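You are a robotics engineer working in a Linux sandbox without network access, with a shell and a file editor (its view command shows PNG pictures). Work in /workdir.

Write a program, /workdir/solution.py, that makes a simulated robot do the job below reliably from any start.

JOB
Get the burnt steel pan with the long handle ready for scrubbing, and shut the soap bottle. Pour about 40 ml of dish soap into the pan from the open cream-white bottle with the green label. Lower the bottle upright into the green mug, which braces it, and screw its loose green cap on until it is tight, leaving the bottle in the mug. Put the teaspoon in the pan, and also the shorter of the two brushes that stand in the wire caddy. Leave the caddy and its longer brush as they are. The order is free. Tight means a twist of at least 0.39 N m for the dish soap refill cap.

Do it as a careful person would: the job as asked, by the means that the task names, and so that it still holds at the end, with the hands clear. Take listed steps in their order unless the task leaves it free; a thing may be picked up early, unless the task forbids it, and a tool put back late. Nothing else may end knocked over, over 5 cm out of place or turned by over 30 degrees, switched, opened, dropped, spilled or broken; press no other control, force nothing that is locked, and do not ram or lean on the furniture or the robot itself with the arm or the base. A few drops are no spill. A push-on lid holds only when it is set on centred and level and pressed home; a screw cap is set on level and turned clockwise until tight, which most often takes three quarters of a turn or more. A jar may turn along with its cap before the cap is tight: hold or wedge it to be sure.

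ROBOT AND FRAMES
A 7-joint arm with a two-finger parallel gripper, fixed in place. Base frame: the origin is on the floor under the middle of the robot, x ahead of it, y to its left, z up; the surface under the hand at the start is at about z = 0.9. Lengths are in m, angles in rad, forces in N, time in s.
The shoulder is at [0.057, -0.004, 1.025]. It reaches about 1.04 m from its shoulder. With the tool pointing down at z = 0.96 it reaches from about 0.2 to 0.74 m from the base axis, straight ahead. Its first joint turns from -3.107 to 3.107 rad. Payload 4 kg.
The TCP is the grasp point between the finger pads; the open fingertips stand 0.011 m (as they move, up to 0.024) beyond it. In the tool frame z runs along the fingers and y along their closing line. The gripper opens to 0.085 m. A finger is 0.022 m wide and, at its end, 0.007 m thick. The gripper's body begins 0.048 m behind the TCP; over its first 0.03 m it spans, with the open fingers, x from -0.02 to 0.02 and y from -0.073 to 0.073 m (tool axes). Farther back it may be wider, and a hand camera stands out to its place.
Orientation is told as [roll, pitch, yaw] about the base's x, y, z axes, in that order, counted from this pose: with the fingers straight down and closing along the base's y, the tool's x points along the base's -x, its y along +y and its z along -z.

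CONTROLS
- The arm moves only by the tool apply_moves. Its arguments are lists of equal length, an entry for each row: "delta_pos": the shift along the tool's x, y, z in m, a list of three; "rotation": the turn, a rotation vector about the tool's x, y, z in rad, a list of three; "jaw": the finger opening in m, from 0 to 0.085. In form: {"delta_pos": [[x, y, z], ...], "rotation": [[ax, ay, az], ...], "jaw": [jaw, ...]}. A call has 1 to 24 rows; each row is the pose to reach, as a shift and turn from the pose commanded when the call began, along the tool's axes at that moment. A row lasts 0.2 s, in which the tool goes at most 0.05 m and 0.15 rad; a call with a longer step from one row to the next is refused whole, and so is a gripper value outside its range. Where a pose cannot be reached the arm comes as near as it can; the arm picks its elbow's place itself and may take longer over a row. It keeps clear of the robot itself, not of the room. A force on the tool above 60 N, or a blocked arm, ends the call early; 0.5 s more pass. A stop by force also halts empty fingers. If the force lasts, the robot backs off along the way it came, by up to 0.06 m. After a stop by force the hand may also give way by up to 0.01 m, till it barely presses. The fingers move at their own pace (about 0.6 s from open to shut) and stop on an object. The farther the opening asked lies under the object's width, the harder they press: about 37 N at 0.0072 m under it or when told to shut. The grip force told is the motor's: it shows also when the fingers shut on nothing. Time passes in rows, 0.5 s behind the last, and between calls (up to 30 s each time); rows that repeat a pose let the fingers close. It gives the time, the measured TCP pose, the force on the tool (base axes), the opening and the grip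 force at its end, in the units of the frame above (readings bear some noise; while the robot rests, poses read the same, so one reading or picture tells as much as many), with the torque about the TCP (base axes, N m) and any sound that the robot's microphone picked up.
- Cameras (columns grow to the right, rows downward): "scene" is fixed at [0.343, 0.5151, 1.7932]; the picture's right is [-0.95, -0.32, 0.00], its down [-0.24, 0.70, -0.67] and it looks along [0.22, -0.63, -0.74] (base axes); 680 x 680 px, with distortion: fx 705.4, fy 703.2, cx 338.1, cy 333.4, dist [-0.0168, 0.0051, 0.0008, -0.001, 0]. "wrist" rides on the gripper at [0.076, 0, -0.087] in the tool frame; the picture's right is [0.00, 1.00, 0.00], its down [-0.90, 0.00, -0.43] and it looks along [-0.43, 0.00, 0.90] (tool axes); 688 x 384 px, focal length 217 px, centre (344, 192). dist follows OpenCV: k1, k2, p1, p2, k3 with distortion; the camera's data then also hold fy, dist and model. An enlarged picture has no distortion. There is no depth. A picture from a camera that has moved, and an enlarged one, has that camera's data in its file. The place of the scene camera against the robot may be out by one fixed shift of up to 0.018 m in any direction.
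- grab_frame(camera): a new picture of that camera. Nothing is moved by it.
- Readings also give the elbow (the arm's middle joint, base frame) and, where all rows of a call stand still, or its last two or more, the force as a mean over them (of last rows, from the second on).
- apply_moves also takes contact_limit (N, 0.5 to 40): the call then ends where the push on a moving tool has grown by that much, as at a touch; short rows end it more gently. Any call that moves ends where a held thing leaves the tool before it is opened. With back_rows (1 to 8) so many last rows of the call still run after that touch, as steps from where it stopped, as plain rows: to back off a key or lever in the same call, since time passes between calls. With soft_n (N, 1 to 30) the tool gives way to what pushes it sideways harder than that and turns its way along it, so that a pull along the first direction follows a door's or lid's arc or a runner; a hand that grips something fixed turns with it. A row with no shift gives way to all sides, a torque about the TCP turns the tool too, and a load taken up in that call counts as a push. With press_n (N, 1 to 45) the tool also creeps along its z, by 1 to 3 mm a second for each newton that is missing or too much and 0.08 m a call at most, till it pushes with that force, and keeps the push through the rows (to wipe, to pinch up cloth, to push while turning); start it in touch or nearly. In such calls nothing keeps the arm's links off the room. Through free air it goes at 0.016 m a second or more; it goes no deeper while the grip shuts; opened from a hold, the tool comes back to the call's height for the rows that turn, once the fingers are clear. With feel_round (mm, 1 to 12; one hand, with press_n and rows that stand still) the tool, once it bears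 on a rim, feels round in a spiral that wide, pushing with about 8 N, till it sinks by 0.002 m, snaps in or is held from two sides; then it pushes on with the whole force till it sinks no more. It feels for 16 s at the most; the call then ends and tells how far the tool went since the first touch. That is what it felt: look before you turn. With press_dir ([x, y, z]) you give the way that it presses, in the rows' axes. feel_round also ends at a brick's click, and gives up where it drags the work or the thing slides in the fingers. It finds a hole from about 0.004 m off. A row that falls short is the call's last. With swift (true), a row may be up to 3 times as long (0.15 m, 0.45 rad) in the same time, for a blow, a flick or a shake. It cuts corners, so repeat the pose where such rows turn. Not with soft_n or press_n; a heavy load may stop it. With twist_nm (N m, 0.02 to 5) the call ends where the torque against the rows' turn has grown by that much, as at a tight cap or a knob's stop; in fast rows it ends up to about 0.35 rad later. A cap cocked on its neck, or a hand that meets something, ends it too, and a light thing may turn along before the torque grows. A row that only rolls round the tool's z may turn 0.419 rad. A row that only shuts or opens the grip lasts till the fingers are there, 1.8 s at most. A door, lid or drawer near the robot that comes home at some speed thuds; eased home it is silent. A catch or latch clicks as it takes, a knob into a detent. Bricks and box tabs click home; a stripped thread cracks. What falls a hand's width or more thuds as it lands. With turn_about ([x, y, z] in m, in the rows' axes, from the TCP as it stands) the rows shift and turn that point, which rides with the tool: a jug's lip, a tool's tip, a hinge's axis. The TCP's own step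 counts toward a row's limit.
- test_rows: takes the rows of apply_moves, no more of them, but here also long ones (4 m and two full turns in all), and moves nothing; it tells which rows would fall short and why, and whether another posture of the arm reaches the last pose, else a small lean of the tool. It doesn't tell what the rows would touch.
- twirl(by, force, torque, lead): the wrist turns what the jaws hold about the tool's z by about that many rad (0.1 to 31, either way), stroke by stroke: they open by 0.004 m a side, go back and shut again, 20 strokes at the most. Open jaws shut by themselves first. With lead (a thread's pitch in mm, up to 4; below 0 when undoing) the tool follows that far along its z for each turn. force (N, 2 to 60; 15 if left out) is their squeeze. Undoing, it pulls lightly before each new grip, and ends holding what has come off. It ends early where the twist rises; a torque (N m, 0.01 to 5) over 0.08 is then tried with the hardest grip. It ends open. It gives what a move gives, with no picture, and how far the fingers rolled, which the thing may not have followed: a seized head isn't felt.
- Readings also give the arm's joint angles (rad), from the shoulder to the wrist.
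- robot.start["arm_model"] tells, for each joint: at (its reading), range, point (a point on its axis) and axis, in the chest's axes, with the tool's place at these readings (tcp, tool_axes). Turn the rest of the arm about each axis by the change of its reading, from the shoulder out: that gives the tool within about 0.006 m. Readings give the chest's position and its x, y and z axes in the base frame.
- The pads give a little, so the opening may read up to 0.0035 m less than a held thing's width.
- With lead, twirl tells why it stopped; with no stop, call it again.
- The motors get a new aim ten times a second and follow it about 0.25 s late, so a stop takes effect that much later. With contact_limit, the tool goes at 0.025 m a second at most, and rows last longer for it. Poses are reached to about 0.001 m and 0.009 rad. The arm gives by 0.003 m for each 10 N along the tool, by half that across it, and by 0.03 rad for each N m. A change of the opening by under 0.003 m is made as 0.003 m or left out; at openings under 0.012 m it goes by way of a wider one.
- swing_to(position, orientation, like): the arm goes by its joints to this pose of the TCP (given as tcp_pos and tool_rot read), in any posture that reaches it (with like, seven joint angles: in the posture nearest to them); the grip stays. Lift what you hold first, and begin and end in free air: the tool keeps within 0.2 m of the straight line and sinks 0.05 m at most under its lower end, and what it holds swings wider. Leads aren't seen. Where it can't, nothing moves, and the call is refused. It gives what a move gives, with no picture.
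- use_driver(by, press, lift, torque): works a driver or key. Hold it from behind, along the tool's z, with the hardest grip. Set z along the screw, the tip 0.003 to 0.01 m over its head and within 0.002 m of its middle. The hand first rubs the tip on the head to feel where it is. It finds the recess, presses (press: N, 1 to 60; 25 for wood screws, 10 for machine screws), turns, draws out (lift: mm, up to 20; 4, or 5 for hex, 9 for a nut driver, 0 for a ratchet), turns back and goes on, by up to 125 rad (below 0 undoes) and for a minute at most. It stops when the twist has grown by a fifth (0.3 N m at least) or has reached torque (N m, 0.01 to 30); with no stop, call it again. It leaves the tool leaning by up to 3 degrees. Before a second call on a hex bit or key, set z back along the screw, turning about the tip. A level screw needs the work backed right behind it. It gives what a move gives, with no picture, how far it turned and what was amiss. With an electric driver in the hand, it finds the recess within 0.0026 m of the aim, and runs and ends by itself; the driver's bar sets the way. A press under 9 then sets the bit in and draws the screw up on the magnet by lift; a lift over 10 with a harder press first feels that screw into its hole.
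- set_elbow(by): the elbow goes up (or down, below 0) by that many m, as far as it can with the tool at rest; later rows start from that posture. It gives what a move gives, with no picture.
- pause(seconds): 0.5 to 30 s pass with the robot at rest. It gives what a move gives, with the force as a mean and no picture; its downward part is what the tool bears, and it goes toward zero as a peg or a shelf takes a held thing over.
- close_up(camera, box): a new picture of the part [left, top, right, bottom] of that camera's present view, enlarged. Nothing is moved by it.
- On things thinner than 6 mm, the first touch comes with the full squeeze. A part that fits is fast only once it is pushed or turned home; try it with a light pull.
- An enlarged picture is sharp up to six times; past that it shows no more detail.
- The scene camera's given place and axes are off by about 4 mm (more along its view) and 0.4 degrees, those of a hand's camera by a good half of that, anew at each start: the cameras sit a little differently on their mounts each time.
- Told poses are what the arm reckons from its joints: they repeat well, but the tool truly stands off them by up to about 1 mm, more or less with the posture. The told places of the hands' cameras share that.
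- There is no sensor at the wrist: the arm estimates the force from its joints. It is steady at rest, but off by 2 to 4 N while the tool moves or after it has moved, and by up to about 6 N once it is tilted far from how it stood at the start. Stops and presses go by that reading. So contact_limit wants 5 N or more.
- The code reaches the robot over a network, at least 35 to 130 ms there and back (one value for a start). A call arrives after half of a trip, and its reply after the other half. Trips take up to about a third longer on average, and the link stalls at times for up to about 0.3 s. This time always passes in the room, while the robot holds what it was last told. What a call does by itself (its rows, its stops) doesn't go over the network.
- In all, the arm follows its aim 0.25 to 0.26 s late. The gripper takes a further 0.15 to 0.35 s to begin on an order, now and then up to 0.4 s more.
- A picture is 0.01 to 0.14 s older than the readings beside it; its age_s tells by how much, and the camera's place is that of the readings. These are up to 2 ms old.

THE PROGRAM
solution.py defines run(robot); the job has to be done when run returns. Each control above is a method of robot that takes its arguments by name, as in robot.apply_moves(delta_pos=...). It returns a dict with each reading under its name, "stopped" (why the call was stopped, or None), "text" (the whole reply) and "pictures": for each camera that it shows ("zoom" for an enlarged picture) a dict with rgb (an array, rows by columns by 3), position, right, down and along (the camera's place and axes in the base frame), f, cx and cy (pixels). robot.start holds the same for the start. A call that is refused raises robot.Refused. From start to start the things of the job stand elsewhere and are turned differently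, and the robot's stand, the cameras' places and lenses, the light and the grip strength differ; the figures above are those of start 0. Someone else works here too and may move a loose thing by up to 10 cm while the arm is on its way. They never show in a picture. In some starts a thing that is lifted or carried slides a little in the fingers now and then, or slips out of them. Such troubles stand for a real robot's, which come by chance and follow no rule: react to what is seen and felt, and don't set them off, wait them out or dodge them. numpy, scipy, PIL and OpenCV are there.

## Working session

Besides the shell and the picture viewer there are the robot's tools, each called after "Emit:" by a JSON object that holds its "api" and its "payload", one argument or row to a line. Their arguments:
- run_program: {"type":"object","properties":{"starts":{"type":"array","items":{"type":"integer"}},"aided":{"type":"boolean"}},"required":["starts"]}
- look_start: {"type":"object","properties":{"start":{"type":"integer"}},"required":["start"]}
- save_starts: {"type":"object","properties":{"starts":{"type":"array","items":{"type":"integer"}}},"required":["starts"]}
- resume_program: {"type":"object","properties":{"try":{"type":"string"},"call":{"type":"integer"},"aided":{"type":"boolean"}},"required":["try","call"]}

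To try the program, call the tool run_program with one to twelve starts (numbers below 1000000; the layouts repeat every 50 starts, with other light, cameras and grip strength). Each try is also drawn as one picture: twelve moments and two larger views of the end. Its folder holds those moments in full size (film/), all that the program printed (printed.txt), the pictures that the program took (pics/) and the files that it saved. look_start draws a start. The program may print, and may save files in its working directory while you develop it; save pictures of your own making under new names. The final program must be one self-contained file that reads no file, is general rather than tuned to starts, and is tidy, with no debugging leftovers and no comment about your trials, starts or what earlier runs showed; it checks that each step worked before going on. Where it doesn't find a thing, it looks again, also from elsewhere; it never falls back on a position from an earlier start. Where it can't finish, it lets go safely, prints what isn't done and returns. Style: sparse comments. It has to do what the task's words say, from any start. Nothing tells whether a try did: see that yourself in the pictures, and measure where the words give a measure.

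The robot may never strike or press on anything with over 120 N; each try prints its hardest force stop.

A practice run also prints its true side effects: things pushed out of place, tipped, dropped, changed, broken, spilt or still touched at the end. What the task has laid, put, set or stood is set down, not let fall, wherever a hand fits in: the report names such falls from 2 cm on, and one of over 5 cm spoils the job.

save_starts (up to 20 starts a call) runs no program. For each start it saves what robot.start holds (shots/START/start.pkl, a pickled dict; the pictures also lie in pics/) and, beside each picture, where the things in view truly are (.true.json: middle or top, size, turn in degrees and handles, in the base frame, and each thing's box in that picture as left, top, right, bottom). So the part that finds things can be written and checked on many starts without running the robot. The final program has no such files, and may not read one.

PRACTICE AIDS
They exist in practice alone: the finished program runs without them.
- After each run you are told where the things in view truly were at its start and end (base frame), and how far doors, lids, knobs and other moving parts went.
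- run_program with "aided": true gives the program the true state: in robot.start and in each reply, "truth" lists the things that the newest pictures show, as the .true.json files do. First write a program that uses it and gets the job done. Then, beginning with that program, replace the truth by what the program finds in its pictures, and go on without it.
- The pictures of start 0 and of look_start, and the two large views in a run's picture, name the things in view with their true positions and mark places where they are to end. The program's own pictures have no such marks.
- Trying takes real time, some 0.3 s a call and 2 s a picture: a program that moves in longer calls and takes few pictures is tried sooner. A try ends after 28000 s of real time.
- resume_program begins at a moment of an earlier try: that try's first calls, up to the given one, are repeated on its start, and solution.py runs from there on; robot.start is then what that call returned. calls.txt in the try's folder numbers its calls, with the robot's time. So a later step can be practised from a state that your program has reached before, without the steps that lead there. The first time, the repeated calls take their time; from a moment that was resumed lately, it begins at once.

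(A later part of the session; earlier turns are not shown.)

View /workdir/view/a.png

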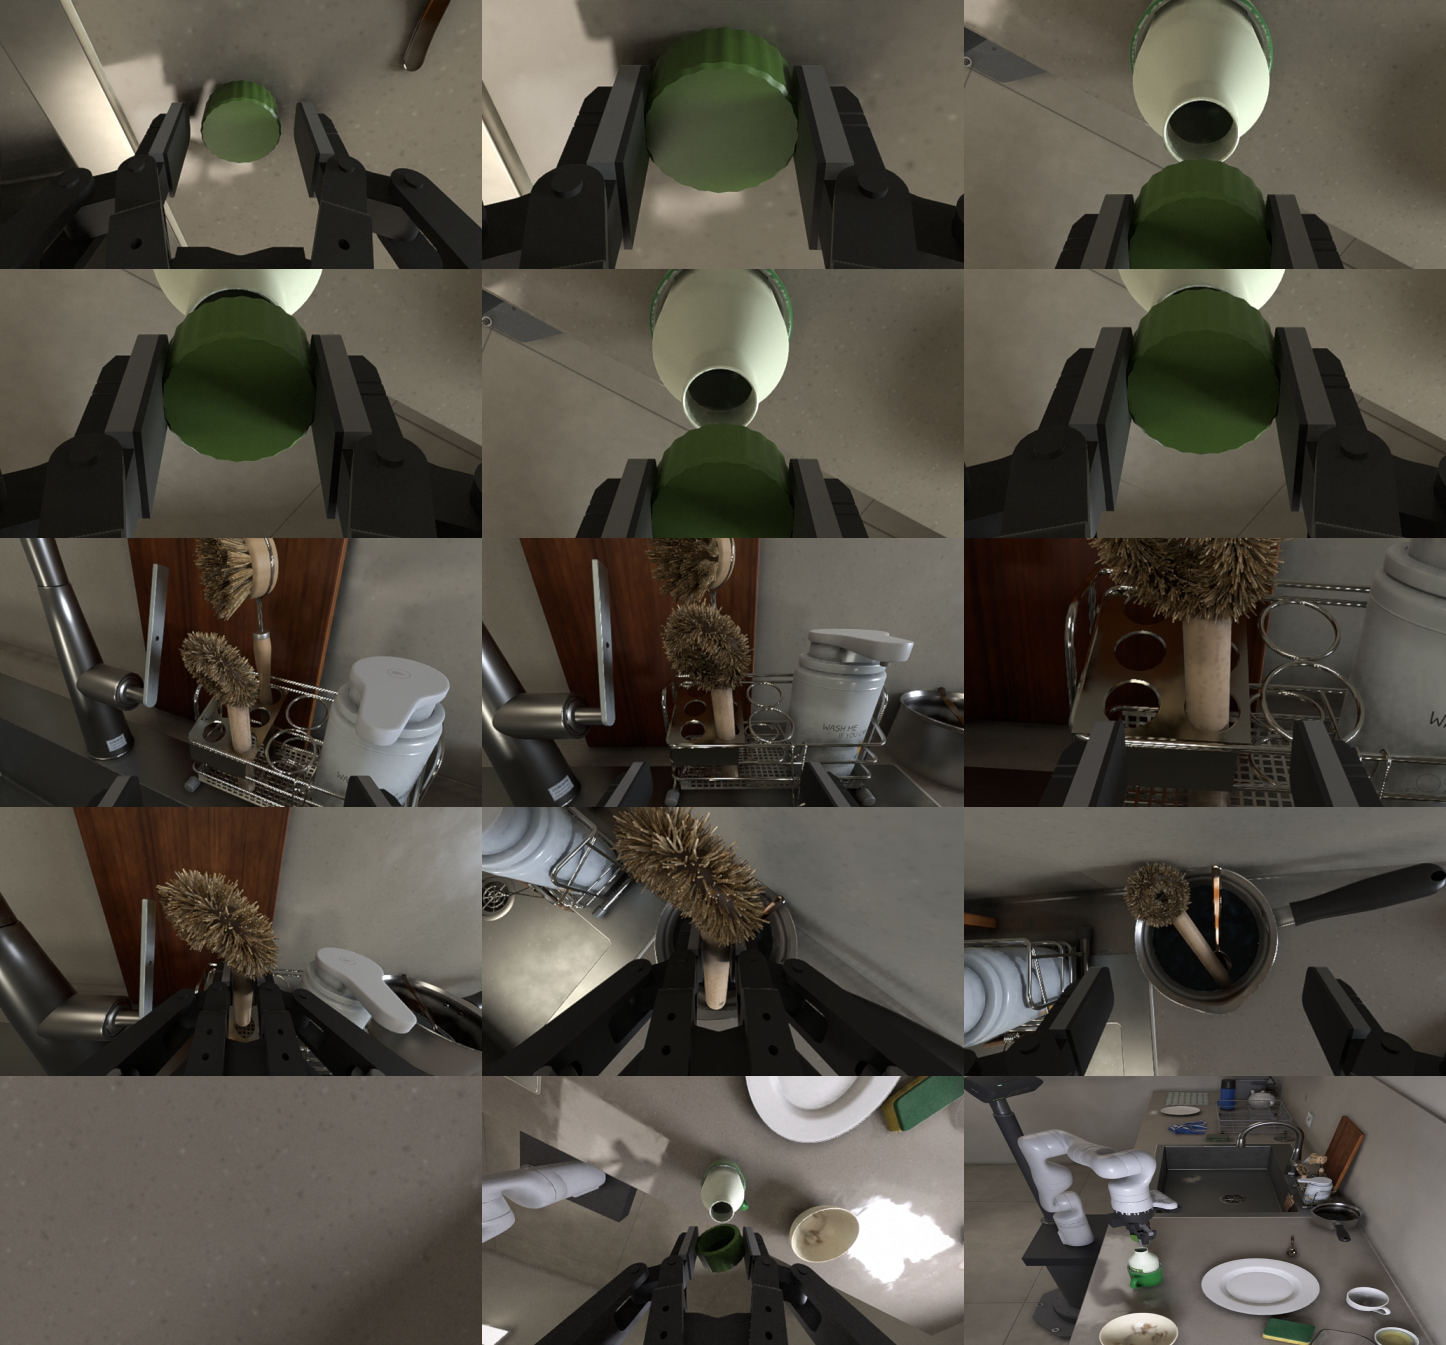

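```bash
cd /workdir/dev; wc -l src/*.py *.py; cat src/a_base.py src/b_arm.py
```

```text
  168 src/a_base.py
  252 src/b_arm.py
  126 src/c_cam.py
   78 src/d_fit.py
   94 src/e_eyes.py
  140 src/f_plan.py
  321 src/g_job.py
   30 collect.py
   18 common.py
   24 data.py
   17 dbg.py
   16 e1.py
   29 e2.py
   24 e3.py
   25 e4.py
   27 e5.py
   18 e6.py
   28 e7.py
   12 e8.py
   44 fake.py
    0 fake_more.py
   25 kin0.py
   43 lib0.py
   47 rec.py
    5 sh.py
   28 stub.py
   16 t1.py
   14 t2.py
   33 t3.py
   16 t4.py
   15 t5.py
   16 t6.py
    8 tcapon.py
   15 tlev.py
   37 tplan.py
   18 tprof.py
   13 trel.py
   15 tunw.py
   19 x1.py
   21 x2.py
 1895 total
"""Soap the pan, cap the bottle in the mug, and lay the teaspoon and the short brush in the pan."""
import itertools

import cv2
import numpy as np
from scipy import ndimage, optimize, signal
from scipy.spatial.transform import Rotation

UP = np.array([0.0, 0.0, 1.0])
DOWNWARD = np.diag([-1.0, 1.0, -1.0])
COUNTER = 0.9
OPEN = 0.085

# Sizes of the things; heights count from each thing's foot.
BOTTLE_R, BOTTLE_H, SHOULDER_H, NECK_R, NECK_H, BOTTLE_WALL = 0.033, 0.19, 0.1335, 0.0145, 0.1715, 0.0012
MUG_R, MUG_H, MUG_FLOOR = 0.040, 0.094, 0.007
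CAP_R, CAP_H = 0.0183, 0.0175
PAN_R, PAN_H, PAN_FLOOR, PAN_REACH = 0.069, 0.068, 0.004, 0.215
SPOON_L = 0.14
BRUSH_R, BRUSH_GRIP_H, BRUSH_FOOT = 0.0085, 0.10, 0.078

# The soap runs at RUNNINESS times the cube of what stands over the lip (ml and s); FILM stays on the bottle's wall.
DOSE, FILM, RUNNINESS = 40.0, 1.0, 1.5e-5
BOTTLE_GRIP_H, BOTTLE_TILT, CARRY_H = 0.118, 0.9, 0.125
CAP_JAW, SPOON_JAW, BRUSH_JAW = 0.052, 0.03, 0.045
STROKE = 2.8


class Trouble(Exception):
    """A step did not work out."""


def unit(v):
    v = np.asarray(v, float)
    return v / np.linalg.norm(v, axis=-1, keepdims=True)


def heading(azimuth):
    return np.stack([np.cos(azimuth), np.sin(azimuth), np.zeros_like(azimuth)], -1)


def azimuth_of(v):
    return float(np.arctan2(v[1], v[0]))


def wrap(angle):
    return (angle + np.pi) % (2 * np.pi) - np.pi


def above(p, height=0.0):
    return np.array([p[0], p[1], COUNTER + height])


def apart(p, q):
    return float(np.hypot(p[0] - q[0], p[1] - q[1]))


def turn(rotvec):
    return cv2.Rodrigues(np.array(rotvec, float))[0]


def turn_of(R):
    return Rotation.from_matrix(R).as_rotvec()


def turn_between(a, b):
    axis = np.cross(a, b)
    return turn(axis * np.arctan2(np.linalg.norm(axis), a @ b) / (np.linalg.norm(axis) + 1e-12))


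def tool_axes(azimuth, tilt=0.0, roll=0.0):
    """Fingers tilted from straight down toward the azimuth, with the camera on that side."""
    return turn(azimuth * UP) @ turn([0, -tilt, 0]) @ DOWNWARD @ turn([0, 0, np.pi + roll])


def ring(count):
    return heading(np.arange(count) * 2 * np.pi / count)


def ramp(x, low, high):
    return np.clip((x - low) / (high - low), 0.0, 1.0)


def fingertip(jaw):
    """How far the fingertips stand beyond the TCP at this opening."""
    return float(np.interp(jaw, [0.0, 0.025, 0.045, 0.065, OPEN], [0.024, 0.024, 0.022, 0.018, 0.011]))


def beads(a, b, radius, count):
    """Spheres (x, y, z, radius) along a line."""
    return np.c_[np.linspace(a, b, count), np.full(count, radius)]


def hand_spheres(jaw):
    half = jaw / 2
    parts = [beads([0, 0, -0.10], [0, 0, -0.13], 0.039, 3), beads([0, 0, -0.16], [0, 0, -0.31], 0.047, 6),
             beads([0.066, -0.028, -0.155], [0.066, 0.028, -0.155], 0.026, 3),
             [[0.083, 0, -0.099, 0.028], [-0.052, 0, -0.092, 0.027]]]
    for side in (-1, 1):
        knuckle = side * (0.033 + 0.5 * half)
        parts += [beads([0, side * (half + 0.003), fingertip(jaw) - 0.011], [0, side * (half + 0.006), -0.015], 0.011, 3),
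                  beads([0, side * (half + 0.012), -0.028], [0, knuckle, -0.048], 0.017, 3),
                  beads([0, knuckle, -0.066], [0, side * 0.012, -0.072], 0.022, 3)]
    return np.vstack(parts)


class Kinematics:
    def __init__(self, start):
        model = start["arm_model"]
        origin, axes = np.array(start["chest position"]), np.array(start["chest axes"])
        self.at = np.array(model["at"])
        self.low, self.high = np.array(model["range"]).T
        self.points = np.array(model["point"]) @ axes + origin
        self.axes = unit(np.array(model["axis"]) @ axes)
        self.tcp = np.array(model["tcp"]) @ axes + origin
        self.tool = Rotation.from_matrix((np.array(model["tool_axes"]) @ axes).T).as_matrix()
        self.shoulder = np.array([*self.points[0, :2], self.points[1, 2]])
        self.upper, self.fore, self.hand = np.linalg.norm(np.diff([*self.points[1::2], self.tcp], axis=0), axis=1)

    def forward(self, q):
        """The TCP, the tool's axes, and a point and the axis of each joint."""
        R, shift = np.eye(3), np.zeros(3)
        points, axes = np.empty((7, 3)), np.empty((7, 3))
        for i in range(7):
            points[i], axes[i] = R @ self.points[i] + shift, R @ self.axes[i]
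            R = R @ turn(self.axes[i] * (q[i] - self.at[i]))
            shift = points[i] - R @ self.points[i]
        return R @ self.tcp + shift, R @ self.tool, points, axes

    def follow(self, q, p, R):
        """The posture that reaches the pose from a nearby posture, or None."""
        for k in range(25):
            tcp, tool, points, axes = self.forward(q)
            error = np.r_[p - tcp, 0.3 * turn_of(R @ tool.T)]
            if k > 3 and np.linalg.norm(error) < 5e-4:
                return q
            J = np.vstack([np.cross(axes, tcp - points).T, 0.3 * axes.T])
            inverse = J.T @ np.linalg.inv(J @ J.T + 1e-4 * np.eye(6))
            ease = np.clip(self.low + 0.4 - q, 0, None) - np.clip(q - self.high + 0.4, 0, None)
            ease[2] -= 0.2 * q[2]
            step = inverse @ error + (k < 3) * (np.eye(7) - inverse @ J) @ ease
            q = np.clip(q + step * min(1.0, 0.4 / (np.abs(step).max() + 1e-9)), self.low, self.high)
        return None

    def solve(self, p, R):
        """An elbow-up posture, with the wrist bent downward where its joints have room for that, or None."""
        wrist = p - self.hand * R[:, 2] - self.shoulder
        span = np.linalg.norm(wrist)
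        bend = (span ** 2 - self.upper ** 2 - self.fore ** 2) / (2 * self.upper * self.fore)
        if not -0.9 < bend < 0.995:
            return None
        q = np.zeros(7)
        q[0], q[3] = azimuth_of(wrist), np.arccos(bend)
        q[1] = np.arccos(wrist[2] / span) - np.arctan2(self.fore * np.sin(q[3]), self.upper + self.fore * bend)
        _, tool, _, axes = self.forward(q)
        basis = np.array([np.cross(axes[5], axes[4]), axes[5], axes[4]])
        M = basis @ R @ tool.T @ basis.T
        a, b, c = np.arctan2(M[1, 2], M[0, 2]), np.arccos(np.clip(M[2, 2], -1, 1)), np.arctan2(M[2, 1], -M[2, 0])
        c *= np.sign(axes[4] @ axes[6])
        found = [self.follow(np.r_[q[:4], seed], p, R) for seed in ([a, b, c], [wrap(a + np.pi), -b, wrap(c + np.pi)])]
        return max((q for q in found if q is not None), default=None,
                   key=lambda q: min((self.high - np.abs(q))[4::2].min(), 0.6) + 0.1 * (q[5] > 0))

    def margin(self, q):
        return float(min((q - self.low).min(), (self.high - q).min()))

    def radial(self, p):
        return azimuth_of(p - self.shoulder)


def post_distance(P, centre, radius, top):
    out = np.hypot(P[:, 0] - centre[0], P[:, 1] - centre[1]) - radius
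    return corner_distance(out, P[:, 2] - COUNTER - top)


def corner_distance(*gaps):
    gaps = np.array(gaps)
    return np.linalg.norm(np.maximum(gaps, 0), axis=0) + np.minimum(gaps.max(axis=0), 0)


def rod_distance(P, a, b, radius):
    along = np.clip((P - a) @ (b - a) / ((b - a) @ (b - a)), 0, 1)
    return np.linalg.norm(P - a - along[:, None] * (b - a), axis=1) - radius


class World:
    """Where the things were last seen, and how near a set of spheres comes to them."""

    def __init__(self):
        self.at = {}
        self.facing = {}
        self.inward = None

    def distances(self, P):
        at, facing = self.at, self.facing
        yield "counter", P[:, 2] - COUNTER
        if "bottle" in at:
            for radius, top in ((BOTTLE_R, 0.145), (0.027, 0.163), (0.02, 0.2)):
                yield "bottle", post_distance(P, at["bottle"], radius, top)
        if "mug" in at:
            yield "mug", post_distance(P, at["mug"], MUG_R, MUG_H)
            if "mug" in facing:
                yield "mug", post_distance(P, at["mug"] + 0.06 * heading(facing["mug"]), 0.017, 0.085)
        if "cap" in at:
            yield "cap", post_distance(P, at["cap"], CAP_R, CAP_H)
        if "spoon" in at and "spoon" in facing:
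            half = heading(facing["spoon"]) * (SPOON_L / 2 - 0.01)
            yield "spoon", rod_distance(P, above(at["spoon"]) - half, above(at["spoon"]) + half, 0.012)
        if "pan" in at:
            wall = np.abs(np.hypot(*(P - at["pan"]).T[:2]) - PAN_R + 0.003) - 0.004
            yield "pan", corner_distance(wall, P[:, 2] - COUNTER - PAN_H)
            if "pan" in facing:
                way = heading(facing["pan"])
                yield "pan", rod_distance(P, above(at["pan"], 0.056) + PAN_R * way,
                                          above(at["pan"], 0.087) + (PAN_REACH - 0.01) * way, 0.013)
        if self.inward is None:
            return
        depth = P @ self.inward
        backs = [at[name] @ self.inward + room for name, room in (("pan", PAN_R), ("caddy", 0.12)) if name in at]
        if backs:
            yield "wall", max(backs) - depth
        if "caddy" in at:
            along = np.cross(UP, self.inward)
            if "pan" in at and (at["caddy"] - at["pan"]) @ along < 0:
                along = -along
            front, side, height = at["caddy"] @ self.inward - depth, (P - at["caddy"]) @ along, P[:, 2] - COUNTER
            for reach, half, top in ((0.04, 0.155, 0.095), (0.012, 0.142, 0.165), (0.045, 0.12, 0.165)):
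                yield "caddy", corner_distance(front - reach, np.abs(side) - half, height - top)
            yield "caddy", corner_distance(front - 0.04, np.abs(side - 0.03) - 0.08, height - 0.25)
            yield "tap", corner_distance(front - 0.22, np.abs(side - 0.2) - 0.04, height - 0.40)

    def clearance(self, spheres, skip=()):
        return min((float((d - spheres[:, 3]).min()) for name, d in self.distances(spheres[:, :3]) if name not in skip),
                   default=1.0)


def between(a, b, step, swivel):
    """Poses from a to b, at most a step and a swivel apart."""
    spin = turn_of(a[1].T @ b[1])
    count = int(max(1, np.ceil(np.linalg.norm(b[0] - a[0]) / step), np.ceil(np.linalg.norm(spin) / swivel)))
    return [(a[0] + (b[0] - a[0]) * k / count, a[1] @ turn(spin * k / count)) for k in range(1, count + 1)]


def through(poses, step, swivel):
    return poses[:1] + [pose for a, b in zip(poses, poses[1:]) for pose in between(a, b, step, swivel)]


def placed(spheres, p, R):
    return np.c_[spheres[:, :3] @ R.T + p, spheres[:, 3]]


LIFTS = ((0, 0), (0, 0.04), (0.3, 0), (0.3, 0.05), (0, 0.1), (0.6, 0), (0.6, 0.06), (0.3, 0.12), (0, 0.18))


class Arm:
    def __init__(self, robot, world):
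        self.robot, self.world = robot, world
        self.model = Kinematics(robot.start)
        self.jaw = OPEN
        self.load = None
        self.note(robot.start)

    def note(self, reply):
        self.p = np.array(reply["tcp_pos"])
        self.R = Rotation.from_euler("xyz", reply["tool_rot"]).as_matrix() @ DOWNWARD
        self.q = np.array(reply["joint angles"])
        self.width = reply["gripper_width"]
        self.force, self.torque = np.array(reply.get("mean force", reply["force"])), np.array(reply["torque"])
        self.time = reply["t"]
        self.stopped = reply["stopped"]

    def rows(self, poses, **options):
        self.note(self.robot.apply_moves(delta_pos=[(self.R.T @ (p - self.p)).tolist() for p, _ in poses],
                                         rotation=[turn_of(self.R.T @ R).tolist() for _, R in poses],
                                         jaw=[float(self.jaw)] * len(poses), **options))

    def trace(self, poses, step=0.04, swivel=0.12, **options):
        """Moves through the poses; False where the arm was stopped or fell short."""
        path = through([(self.p, self.R)] + poses, step, swivel)[1:]
        size = int(np.ceil(len(path) / np.ceil(len(path) / 24)))
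        for k in range(0, len(path), size):
            part = path[k:k + size]
            self.rows(part, **options)
            if self.stopped or not self.near(*part[-1], 0.006, 0.025):
                return False
        return True

    def move(self, poses, **options):
        if not self.trace(poses, **options):
            raise Trouble("the arm was stopped on its way" if self.stopped else "the arm did not get to its pose")

    def go(self, p, R=None, **options):
        return self.trace([(p, self.R if R is None else R)], **options)

    def near(self, p, R, shift, angle):
        return np.linalg.norm(p - self.p) < shift and np.linalg.norm(turn_of(self.R.T @ R)) < angle

    def settle(self, p, R, shift=0.001, angle=0.008):
        for _ in range(4):
            if self.near(p, R, shift, angle):
                return
            self.go(p, R)

    def feel(self, p, R=None, limit=6.0, step=0.003):
        """Creeps toward the pose; True where something was touched on the way."""
        self.go(p, R, step=step, contact_limit=limit)
        return bool(self.stopped)

    def grip(self, jaw):
        if jaw != self.jaw:
            self.jaw = jaw
            self.rows([(self.p, self.R)] * 2)

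    def wait(self, seconds):
        self.note(self.robot.pause(seconds=seconds))

    def body(self, p, R, q=None, jaw=None):
        """Spheres over the hand and its load and, given a posture, over the arm's links."""
        spheres = hand_spheres(self.width if jaw is None else jaw)
        parts = [placed(spheres if self.load is None else np.vstack([spheres, self.load]), p, R)]
        if q is not None:
            shoulder, elbow, wrist = self.model.forward(q)[2][1::2]
            parts += [beads(shoulder, elbow, 0.052, 10)[2:], beads(elbow, wrist, 0.052, 8)]
        return np.vstack(parts)

    def room(self, poses, skip=(), jaw=None, q=None):
        """The least clearance along the poses and the postures that reach them; -1 where one is out of reach."""
        least, postures = 1.0, []
        for p, R in poses:
            q = self.model.solve(p, R) if q is None else self.model.follow(q, p, R)
            if q is None or self.model.margin(q) < 0.06:
                return -1.0, None
            least = min(least, self.world.clearance(self.body(p, R, q, jaw), skip))
            postures.append(q)
        return least, np.array(postures)

    def choose(self, options, skip=(), jaw=None, onward=False, need=0.003, enough=0.03, nimble=True):
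        """Of (cost, poses, label) options, the poses and label with most room and ease for the arm."""
        best, chosen = -np.inf, None
        for cost, poses, label in sorted(options, key=lambda option: option[0]):
            if 2.0 - cost <= best:
                break
            path = through([(self.p, self.R)] * onward + poses, 0.06, 0.25)[onward:]
            room, postures = self.room(path, skip, jaw, self.q if onward else None)
            if room < need:
                continue
            ease = min(min(self.model.margin(q) + 0.1, abs(q[5]) if nimble else 1.0) for q in postures)
            rating = np.sqrt(min(room / enough, 1.0)) + min(ease / 0.35, 1.0) - cost
            if rating > best:
                best, chosen = rating, (poses, label)
        if chosen is None:
            raise Trouble("there is no room for the hand")
        return chosen

    def stations(self, a, b, splits=2):
        """Postures to swing through from a to b, so that the hand does not sag on its way."""
        middle = (a + b) / 2
        ends = [self.model.forward(q)[0][2] for q in (a, b)]
        lowest = min(self.model.forward(q)[0][2] for q in np.linspace(a, b, 7))
        p, R = self.model.forward(middle)[:2]
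        if splits == 0 or lowest > min(ends) - 0.03:
            return [b]
        middle = self.model.follow(middle, np.r_[p[:2], np.mean(ends)], R)
        return [b] if middle is None else self.stations(a, middle, splits - 1) + self.stations(middle, b, splits - 1)

    def swing_room(self, stations):
        postures = [q for a, b in zip(stations, stations[1:]) for q in np.linspace(a, b, int(np.abs(b - a).max() / 0.08) + 3)]
        return min(self.world.clearance(self.body(*self.model.forward(q)[:2], q)) for q in postures)

    def swing(self, q, splits=2):
        p, R = self.model.forward(q)[:2]
        try:
            self.note(self.robot.swing_to(position=p.tolist(), like=q.tolist(),
                                          orientation=Rotation.from_matrix(R @ DOWNWARD).as_euler("xyz").tolist()))
        except self.robot.Refused:
            self.stopped = None
            return splits > 0 and self.swing((self.q + q) / 2, splits - 1) and self.swing(q, splits - 1)
        return not self.stopped

    def raised(self, p, R, q, height):
        """The pose lifted to that height, leant and drawn back as far as reach and room require, and its posture."""
        out, side = heading(self.model.radial(p) + np.array([0, np.pi / 2]))
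        need = min(0.02, self.room([(p, R)], q=q)[0] - 0.003)
        most, found = -1.0, ((p, R), q)
        for lean, back in LIFTS:
            top = above(p, max(height, p[2] - COUNTER)) - back * out, turn(-lean * side) @ R
            room, postures = self.room(between((p, R), top, 0.05, 0.2), q=q)
            if postures is not None and room > need:
                room = self.world.clearance(self.body(*top, postures[-1]))
                if room > most + 0.005:
                    most, found = room, (top, postures[-1])
                if most > 0.03:
                    break
        return found

    def travel(self, p, R):
        """Goes through free air to the pose, over whatever is in the way."""
        goal = self.model.solve(p, R)
        if goal is None:
            raise Trouble("a pose is out of reach")
        routes = []
        for height in (0.0, 0.16, 0.24, 0.30, 0.36):
            (first, a), (second, b) = self.raised(self.p, self.R, self.q, height), self.raised(p, R, goal, height)
            room, postures = self.room(between(first, second, 0.04, 0.12), q=a)
            if room > 0 and np.abs(np.diff([a, *postures, b], axis=0)).max() < 0.4:
                routes.append((min(room, 0.035) + 0.002, [first, second], []))
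            stations = self.stations(a, b)
            routes.append((min(self.swing_room([a] + stations), 0.035), [first], stations))
            if max(route[0] for route in routes) >= 0.035:
                break
        room, poses, stations = max(routes, key=lambda route: route[0])
        if room < 0.004:
            raise Trouble("no free way was found")
        if not self.near(*poses[-1], 0.003, 0.015):
            self.move(poses)
        for q in stations:
            if not self.swing(q) and (self.stopped or not self.go(*self.model.forward(q)[:2])):
                raise Trouble("the arm was stopped on its way")
        if not self.near(p, R, 0.003, 0.015):
            self.move([(p, R)], step=0.03)
```

```bash
cd /workdir/dev; cat src/c_cam.py src/d_fit.py src/e_eyes.py
```

```text
EYE = np.array([0.076, 0.0, -0.087])
EYE_AXES = np.array([[0.0, 1.0, 0.0], [-0.902, 0.0, -0.4317], [-0.4317, 0.0, 0.902]])


def blocked(eye, rays, spheres):
    offsets = spheres[:, :3] - eye
    tangent = np.sum(offsets ** 2, axis=1) - spheres[:, 3] ** 2
    return (rays @ offsets[tangent > 0].T > np.sqrt(tangent[tangent > 0])).any(-1)


class View:
    """A picture with its camera. Colours are logarithms, counted from the given grey."""

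    def __init__(self, picture, grey=None, correction=None, cover=None):
        self.told = np.array(picture["position"], float)
        self.told_axes = Rotation.from_matrix([picture["right"], picture["down"], picture["along"]]).as_matrix()
        self.focal = np.array([picture["f"], picture.get("fy", picture["f"])], float)
        self.centre = np.array([picture["cx"], picture["cy"]], float) - 0.5
        self.dist = picture.get("dist")
        self.correct(np.zeros(6) if correction is None else correction)
        self.rgb = np.asarray(picture["rgb"], np.float32)
        self.grey = np.median(self.rgb, axis=(0, 1)) if grey is None else grey
        self.hidden = np.zeros(self.rgb.shape[:2], bool) if cover is None else self.behind(cover)
        self.blurred = {}

    def correct(self, correction):
        """Shifts and turns the camera in its own axes."""
        self.position = self.told + correction[:3] @ self.told_axes
        self.axes = turn(correction[3:]) @ self.told_axes

    def project(self, P):
        local = (np.asarray(P, float) - self.position) @ self.axes.T
        flat = local[..., :2] / np.maximum(local[..., 2:], 1e-3)
        if self.dist is not None:
            k1, k2, p1, p2, k3 = self.dist
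            x, y = np.clip(flat[..., 0], -1.5, 1.5), np.clip(flat[..., 1], -1.5, 1.5)
            r2 = x * x + y * y
            gain = 1 + r2 * (k1 + r2 * (k2 + r2 * k3))
            flat = np.stack([x * gain + 2 * p1 * x * y + p2 * (r2 + 2 * x * x),
                             y * gain + p1 * (r2 + 2 * y * y) + 2 * p2 * x * y], -1)
        return flat * self.focal + self.centre

    def ray(self, pixel):
        flat = (np.asarray(pixel, float) - self.centre) / self.focal
        return unit(np.concatenate([flat, np.ones_like(flat[..., :1])], -1) @ self.axes)

    def scale(self, P):
        """Pixels to the metre at a point."""
        return self.focal[0] / np.maximum((P - self.position) @ self.axes[2], 0.01)

    def behind(self, spheres):
        rows, columns = self.rgb.shape[:2]
        rays = self.ray(np.stack(np.meshgrid(np.arange(1.5, columns, 4), np.arange(1.5, rows, 4)), -1))
        hit = blocked(self.told, rays, spheres)
        return cv2.resize(hit.astype(np.uint8), (columns, rows), interpolation=cv2.INTER_NEAREST) > 0

    def sample(self, P, blur=0.7):
        """Lightness, green over red and green over blue at the points; NaN where they are out of sight."""
        blur = max(0.5, round(2 * blur) / 2)
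        if blur not in self.blurred:
            red, green, blue = cv2.split(np.log(cv2.GaussianBlur(self.rgb, (0, 0), blur) / np.float32(self.grey) + 0.06))
            self.blurred[blur] = cv2.merge([(red + 2 * green + blue) / 4, green - red, green - blue])
            self.blurred[blur][self.hidden] = np.nan
        pixels = np.clip(self.project(P), -9, 9999).astype(np.float32)
        count = pixels.size // 2
        values = cv2.remap(self.blurred[blur], np.resize(pixels, (count // 512 + 1, 512, 2)), None, cv2.INTER_LINEAR,
                           borderMode=cv2.BORDER_CONSTANT, borderValue=(np.nan,) * 3)
        return values.reshape(-1, 3)[:count].T.reshape(3, *pixels.shape[:-1])


def average(values, share=0.5):
    """The mean over the last axis; NaN where less than that share of it is in sight."""
    seen = np.isfinite(values).sum(-1)
    return np.where(seen >= share * values.shape[-1], np.nansum(values, -1) / np.maximum(seen, 1), np.nan)


def lattice(halves, steps):
    axes = [np.arange(-round(half / step), round(half / step) + 1) * step for half, step in zip(halves, steps)]
    return np.stack(np.meshgrid(*axes, indexing="ij"), -1).reshape(-1, len(axes))


def patch(centre, half, step):
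    return centre + lattice([half, half, 0], [step] * 3)


def peak(score, places):
    scores = np.nan_to_num(score(places), nan=-1.0)
    return places[scores.argmax()], float(scores.max())


def edge_marks(view, points, outward, measure, reach):
    """Where the measure falls most steeply across an outline: pixels, and normals scaled by how clear that is."""
    steps = np.linspace(-1.3, 1.3, 53) * reach
    scale = view.scale(points)
    pixel = 1 / np.median(scale)
    profile = measure(*view.sample(points[:, None] + steps[:, None] * outward[:, None], 1.0))
    width = max(0.1 * reach, 0.7 * pixel) / (steps[1] - steps[0])
    fall = -2.5 * width * ndimage.gaussian_filter1d(profile, width, axis=1, order=1, mode="nearest", truncate=2.5)
    fall = np.nan_to_num(fall) * (np.abs(steps) <= reach) * (1 - 0.25 * (steps / reach) ** 2)
    tangent = unit(np.gradient(view.project(points), axis=0) + 1e-9)
    marks = view.project(points + steps[fall.argmax(1), None] * outward)
    return marks, tangent[:, ::-1] * [1, -1] / scale[:, None], ramp(fall.max(1), 0.02, 0.08)


def fit_outline(views, outline, params, spread, reaches):
    """Fits outline(params, view), a list of (points, outward, measure), to edges; also gives the share that fits."""
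    prior = params = np.array(params, float)
    for reach in reaches:
        found = [edge_marks(view, *part, reach) for view in views for part in outline(params, view)]
        marks, normals, weights = (np.concatenate(column) for column in zip(*found))
        slack = reach / 4

        def misses(x):
            pixels = np.concatenate([view.project(part[0]) for view in views for part in outline(x, view)])
            return np.sum((pixels - marks) * normals, axis=1) / slack

        params = optimize.least_squares(lambda x: np.r_[weights * np.arcsinh(misses(x)), (x - prior) / spread],
                                        params, loss="soft_l1", x_scale=spread, max_nfev=25).x
    return params, float(np.mean((weights > 0.3) & (np.abs(misses(params)) < 1.5)))


def circle(centre, radius, measure, axis=UP, span=(-np.pi, np.pi), count=72):
    outward = heading(np.linspace(*span, count, endpoint=False)) @ turn_between(UP, axis).T
    return centre + radius * outward, outward, measure


def light(lightness, over_red, over_blue):
    return np.exp(lightness) / average(np.exp(lightness), 0.3)[..., None]


def dark(*colour):
    return -light(*colour)


def mouth_outline(mouth, axis=UP):
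    return [circle(mouth, NECK_R, light, axis), circle(mouth, NECK_R - BOTTLE_WALL, dark, axis)]


def mouth_score(view, places, axis=UP):
    """How much a thin light ring like the bottle's mouth stands out round each place."""
    middle = NECK_R - BOTTLE_WALL / 2
    inner, rim, outer = (view.sample(places[:, None] + circle(0, middle + gap, None, axis, count=32)[0],
                                     0.0003 * view.scale(places.mean(0)))[0] for gap in (-0.0016, 0, 0.0016))
    return average(0.6 * np.tanh((rim - inner) / 0.15) + 0.4 * np.tanh((rim - outer) / 0.15), 0.6)


def near_mouth(view, mouth, axis, half):
    """The bottle's mouth as seen from a few centimetres away, or None."""
    sight = turn_between(UP, unit(mouth - view.position))
    mouth, score = peak(lambda places: mouth_score(view, places, axis),
                        mouth + lattice([half] * 3, [0.0007, 0.0007, 0.0015]) @ sight.T)
    if score < 0.4:
        return None
    return fit_outline([view], lambda x, _: mouth_outline(x, axis), mouth, [0.002] * 3, (0.001, 0.0006, 0.0004))[0]


def soap_level(view, mouth, axis):
    """The height of the soap in the bottle, from its edge on the far wall as seen through the mouth; or None."""
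    heights = np.arange(SHOULDER_H, 0.015, -0.0002)
    foot = mouth - BOTTLE_H * axis
    wall = circle(foot, BOTTLE_R - BOTTLE_WALL, None, axis, azimuth_of(mouth - view.position) + np.array([-0.5, 0.5]), 70)[0]
    P = wall - np.outer(wall[:, 2] - foot[2], axis / axis[2]) + heights[:, None, None] * axis
    colour = view.sample(P, 0.5)
    for window in (mouth, mouth - (BOTTLE_H - NECK_H + 0.003) * axis):
        rays = P - view.position
        passing = view.position + rays * ((window - view.position) @ axis / (rays @ axis))[..., None]
        colour[:, np.linalg.norm(passing - window, axis=-1) > NECK_R - BOTTLE_WALL - 0.0004] = np.nan
    lightness, over_red, over_blue = average(colour, 0.3)
    seen = np.flatnonzero(np.isfinite(lightness))
    if len(seen) < 100:
        return None
    red, blueness = (lightness - 0.75 * over_red + 0.25 * over_blue)[seen], (over_red - over_blue)[seen]
    blueness = ndimage.gaussian_filter1d(blueness, 8, mode="nearest")
    soapy = np.flatnonzero(blueness > np.minimum.accumulate(blueness) + 0.1)
    if len(soapy) < 15:
        return None
    fall = -10 * ndimage.gaussian_filter1d(red, 4, order=1, mode="nearest")
    fall[np.abs(np.arange(len(seen)) - soapy[0] + 20) > 45] = 0
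    edges = signal.find_peaks(fall, height=max(0.06, 0.2 * fall.max()))[0]
    return float(heights[seen[edges[0]]]) if len(edges) else None


def millilitres(level):
    return 1e6 * np.pi * (BOTTLE_R - BOTTLE_WALL) ** 2 * (level - 0.002)


def capacity(angles):
    """How many millilitres the bottle keeps at these tilts."""
    heights = np.arange(0.0025, BOTTLE_H, 0.001)
    radii = np.interp(heights, [SHOULDER_H, NECK_H], [BOTTLE_R, NECK_R]) - BOTTLE_WALL
    depth = np.clip(((BOTTLE_H - heights) / np.tan(angles)[..., None] - radii[-1]) / radii, -1, 1)
    return 1e3 * np.sum(radii ** 2 * (np.arccos(-depth) + depth * np.sqrt(1 - depth ** 2)), axis=-1)


def brim_angle(volume):
    """The tilt at which so many millilitres reach the lip."""
    angles = np.linspace(1.8, 0.6, 121)
    return float(np.interp(volume, capacity(angles), angles))


def outflow(excess, seconds):
    return excess - (excess ** -2.0 + 2 * RUNNINESS * seconds) ** -0.5


# For each thing: the height of its top, the camera's distance from that, and half the width of its close-up.
SIGHTS = {"bottle": (BOTTLE_H, 0.16, 0.05), "mug": (MUG_H, 0.23, 0.09), "cap": (CAP_H, 0.31, 0.06),
          "spoon": (0.005, 0.33, 0.11), "pan": (PAN_H, 0.27, 0.13)}
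# Azimuth, reach, facing and tilt of the hand for pictures of the whole counter.
OUTLOOKS = ((-0.2, 0.25, -0.3, 0.55), (0.2, 0.36, -0.1, 0.85), (-0.75, 0.36, -0.3, 0.85), (-1.1, 0.25, -1.0, 0.55))


class Eyes:
    def __init__(self, robot, arm, world):
        self.robot, self.arm, self.world = robot, arm, world
        self.grey = {"scene": None, "wrist": None}
        self.correction = {"scene": np.zeros(6), "wrist": np.zeros(6)}
        self.lens = robot.start["pictures"]["wrist"]

    def view(self, picture, camera, masked=True):
        cover = self.arm.body(self.arm.p, self.arm.R, self.arm.q) if masked else None
        return View(picture, self.grey[camera], self.correction[camera], cover)

    def frame(self, camera, masked=True):
        return self.view(self.robot.grab_frame(camera=camera)["pictures"][camera], camera, masked)

    def close_up(self, point, half, masked=True):
        right, down, along = EYE_AXES @ (self.arm.R.T @ (point - self.arm.p) - EYE)
        scale = self.lens["f"] / max(along, 0.02)
        size = np.array(self.lens["rgb"].shape[1::-1])
        half = min(half * scale, size[1] / 2)
        middle = np.clip([self.lens["cx"] + scale * right, self.lens["cy"] + scale * down], half, size - half)
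        box = np.r_[middle - half, middle + half].round().astype(int).tolist()
        return self.view(self.robot.close_up(camera="wrist", box=box)["pictures"]["zoom"], "wrist", masked)

    def outlook(self, azimuth, reach, facing, tilt):
        self.arm.travel(above(self.arm.model.shoulder + reach * heading(self.ahead + azimuth), 0.38),
                        tool_axes(self.ahead + facing, tilt))
        return self.frame("wrist")

    def survey(self):
        scene = self.view(self.robot.start["pictures"]["scene"], "scene")
        self.ahead = self.arm.model.radial(scene.position + scene.axes[2] * (COUNTER - scene.position[2]) / scene.axes[2, 2])
        views = [scene] + [self.outlook(*outlook) for outlook in OUTLOOKS] + [self.frame("scene")]
        self.locate_all(views)

    def hover(self, name, stances=None):
        """Brings the camera over the thing, or as nearly so as the arm reaches."""
        top, distance, _ = SIGHTS[name]
        target = self.world.at[name] + top * UP
        radial = self.arm.model.radial(target)
        options = []
        for offset, tilt, slant in stances or itertools.product((0, 0.5, -0.5, 1.1, -1.1), (0.3, 0.1, 0.5, 0.7, 0.9), (0, 0.3, 0.55)):
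            if stances or 0 <= tilt - slant <= 0.5:
                R = tool_axes(radial + offset, tilt)
                eye = target + distance * (UP - np.tan(slant) * heading(radial + offset))
                options.append((0.1 * abs(offset) + 0.2 * abs(tilt - slant - 0.3) + 0.5 * slant, [(eye - R @ EYE, R)], None))
        self.arm.travel(*self.arm.choose(options, enough=0.02, nimble=False)[0][0])

    def glance(self, name):
        top, _, half = SIGHTS[name]
        return self.close_up(self.world.at[name] + top * UP, half)

    def calibrate(self):
        for stance in ((1.57, 0.1, 0), (0, 0.7, 0), (-1.57, 0.1, 0)):
            self.hover("mug", [stance, (stance[0] + 0.7, stance[1], 0)])
            self.measure("mug", self.glance("mug"))

    def find(self, name):
        for _ in range(3):
            self.hover(name)
            if self.check(name, 0.03):
                return
        raise Trouble(f"the {name} was not found")

    def check(self, name, slack):
        """Measures the thing from here; True where it is within the slack of where it was."""
        before = self.world.at[name]
        return self.measure(name, self.glance(name)) and apart(before, self.world.at[name]) < slack

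    def in_sight(self, points, p, R):
        """The share of the points that the hand's camera would see from a pose."""
        eye, spheres = p + R @ EYE, self.arm.body(p, R)
        right, down, along = EYE_AXES @ R.T @ (points - eye).T
        reach = 0.95 * along / self.lens["f"]
        framed = (np.abs(right) < reach * self.lens["cx"]) & (np.abs(down) < reach * self.lens["cy"])
        return np.mean(framed & ~blocked(eye, unit(points - eye), spheres))

    def held_mouth(self, guess):
        """The mouth of the bottle in the tool's axes, and the picture of it."""
        p, R = self.arm.p, self.arm.R
        for half in (0.006, 0.018):
            view = self.close_up(p + R @ guess, NECK_R + half, masked=False)
            mouth = near_mouth(view, p + R @ guess, UP, half)
            if mouth is not None:
                return R.T @ (mouth - p), view
        raise Trouble("the bottle is not seen in the hand")
```

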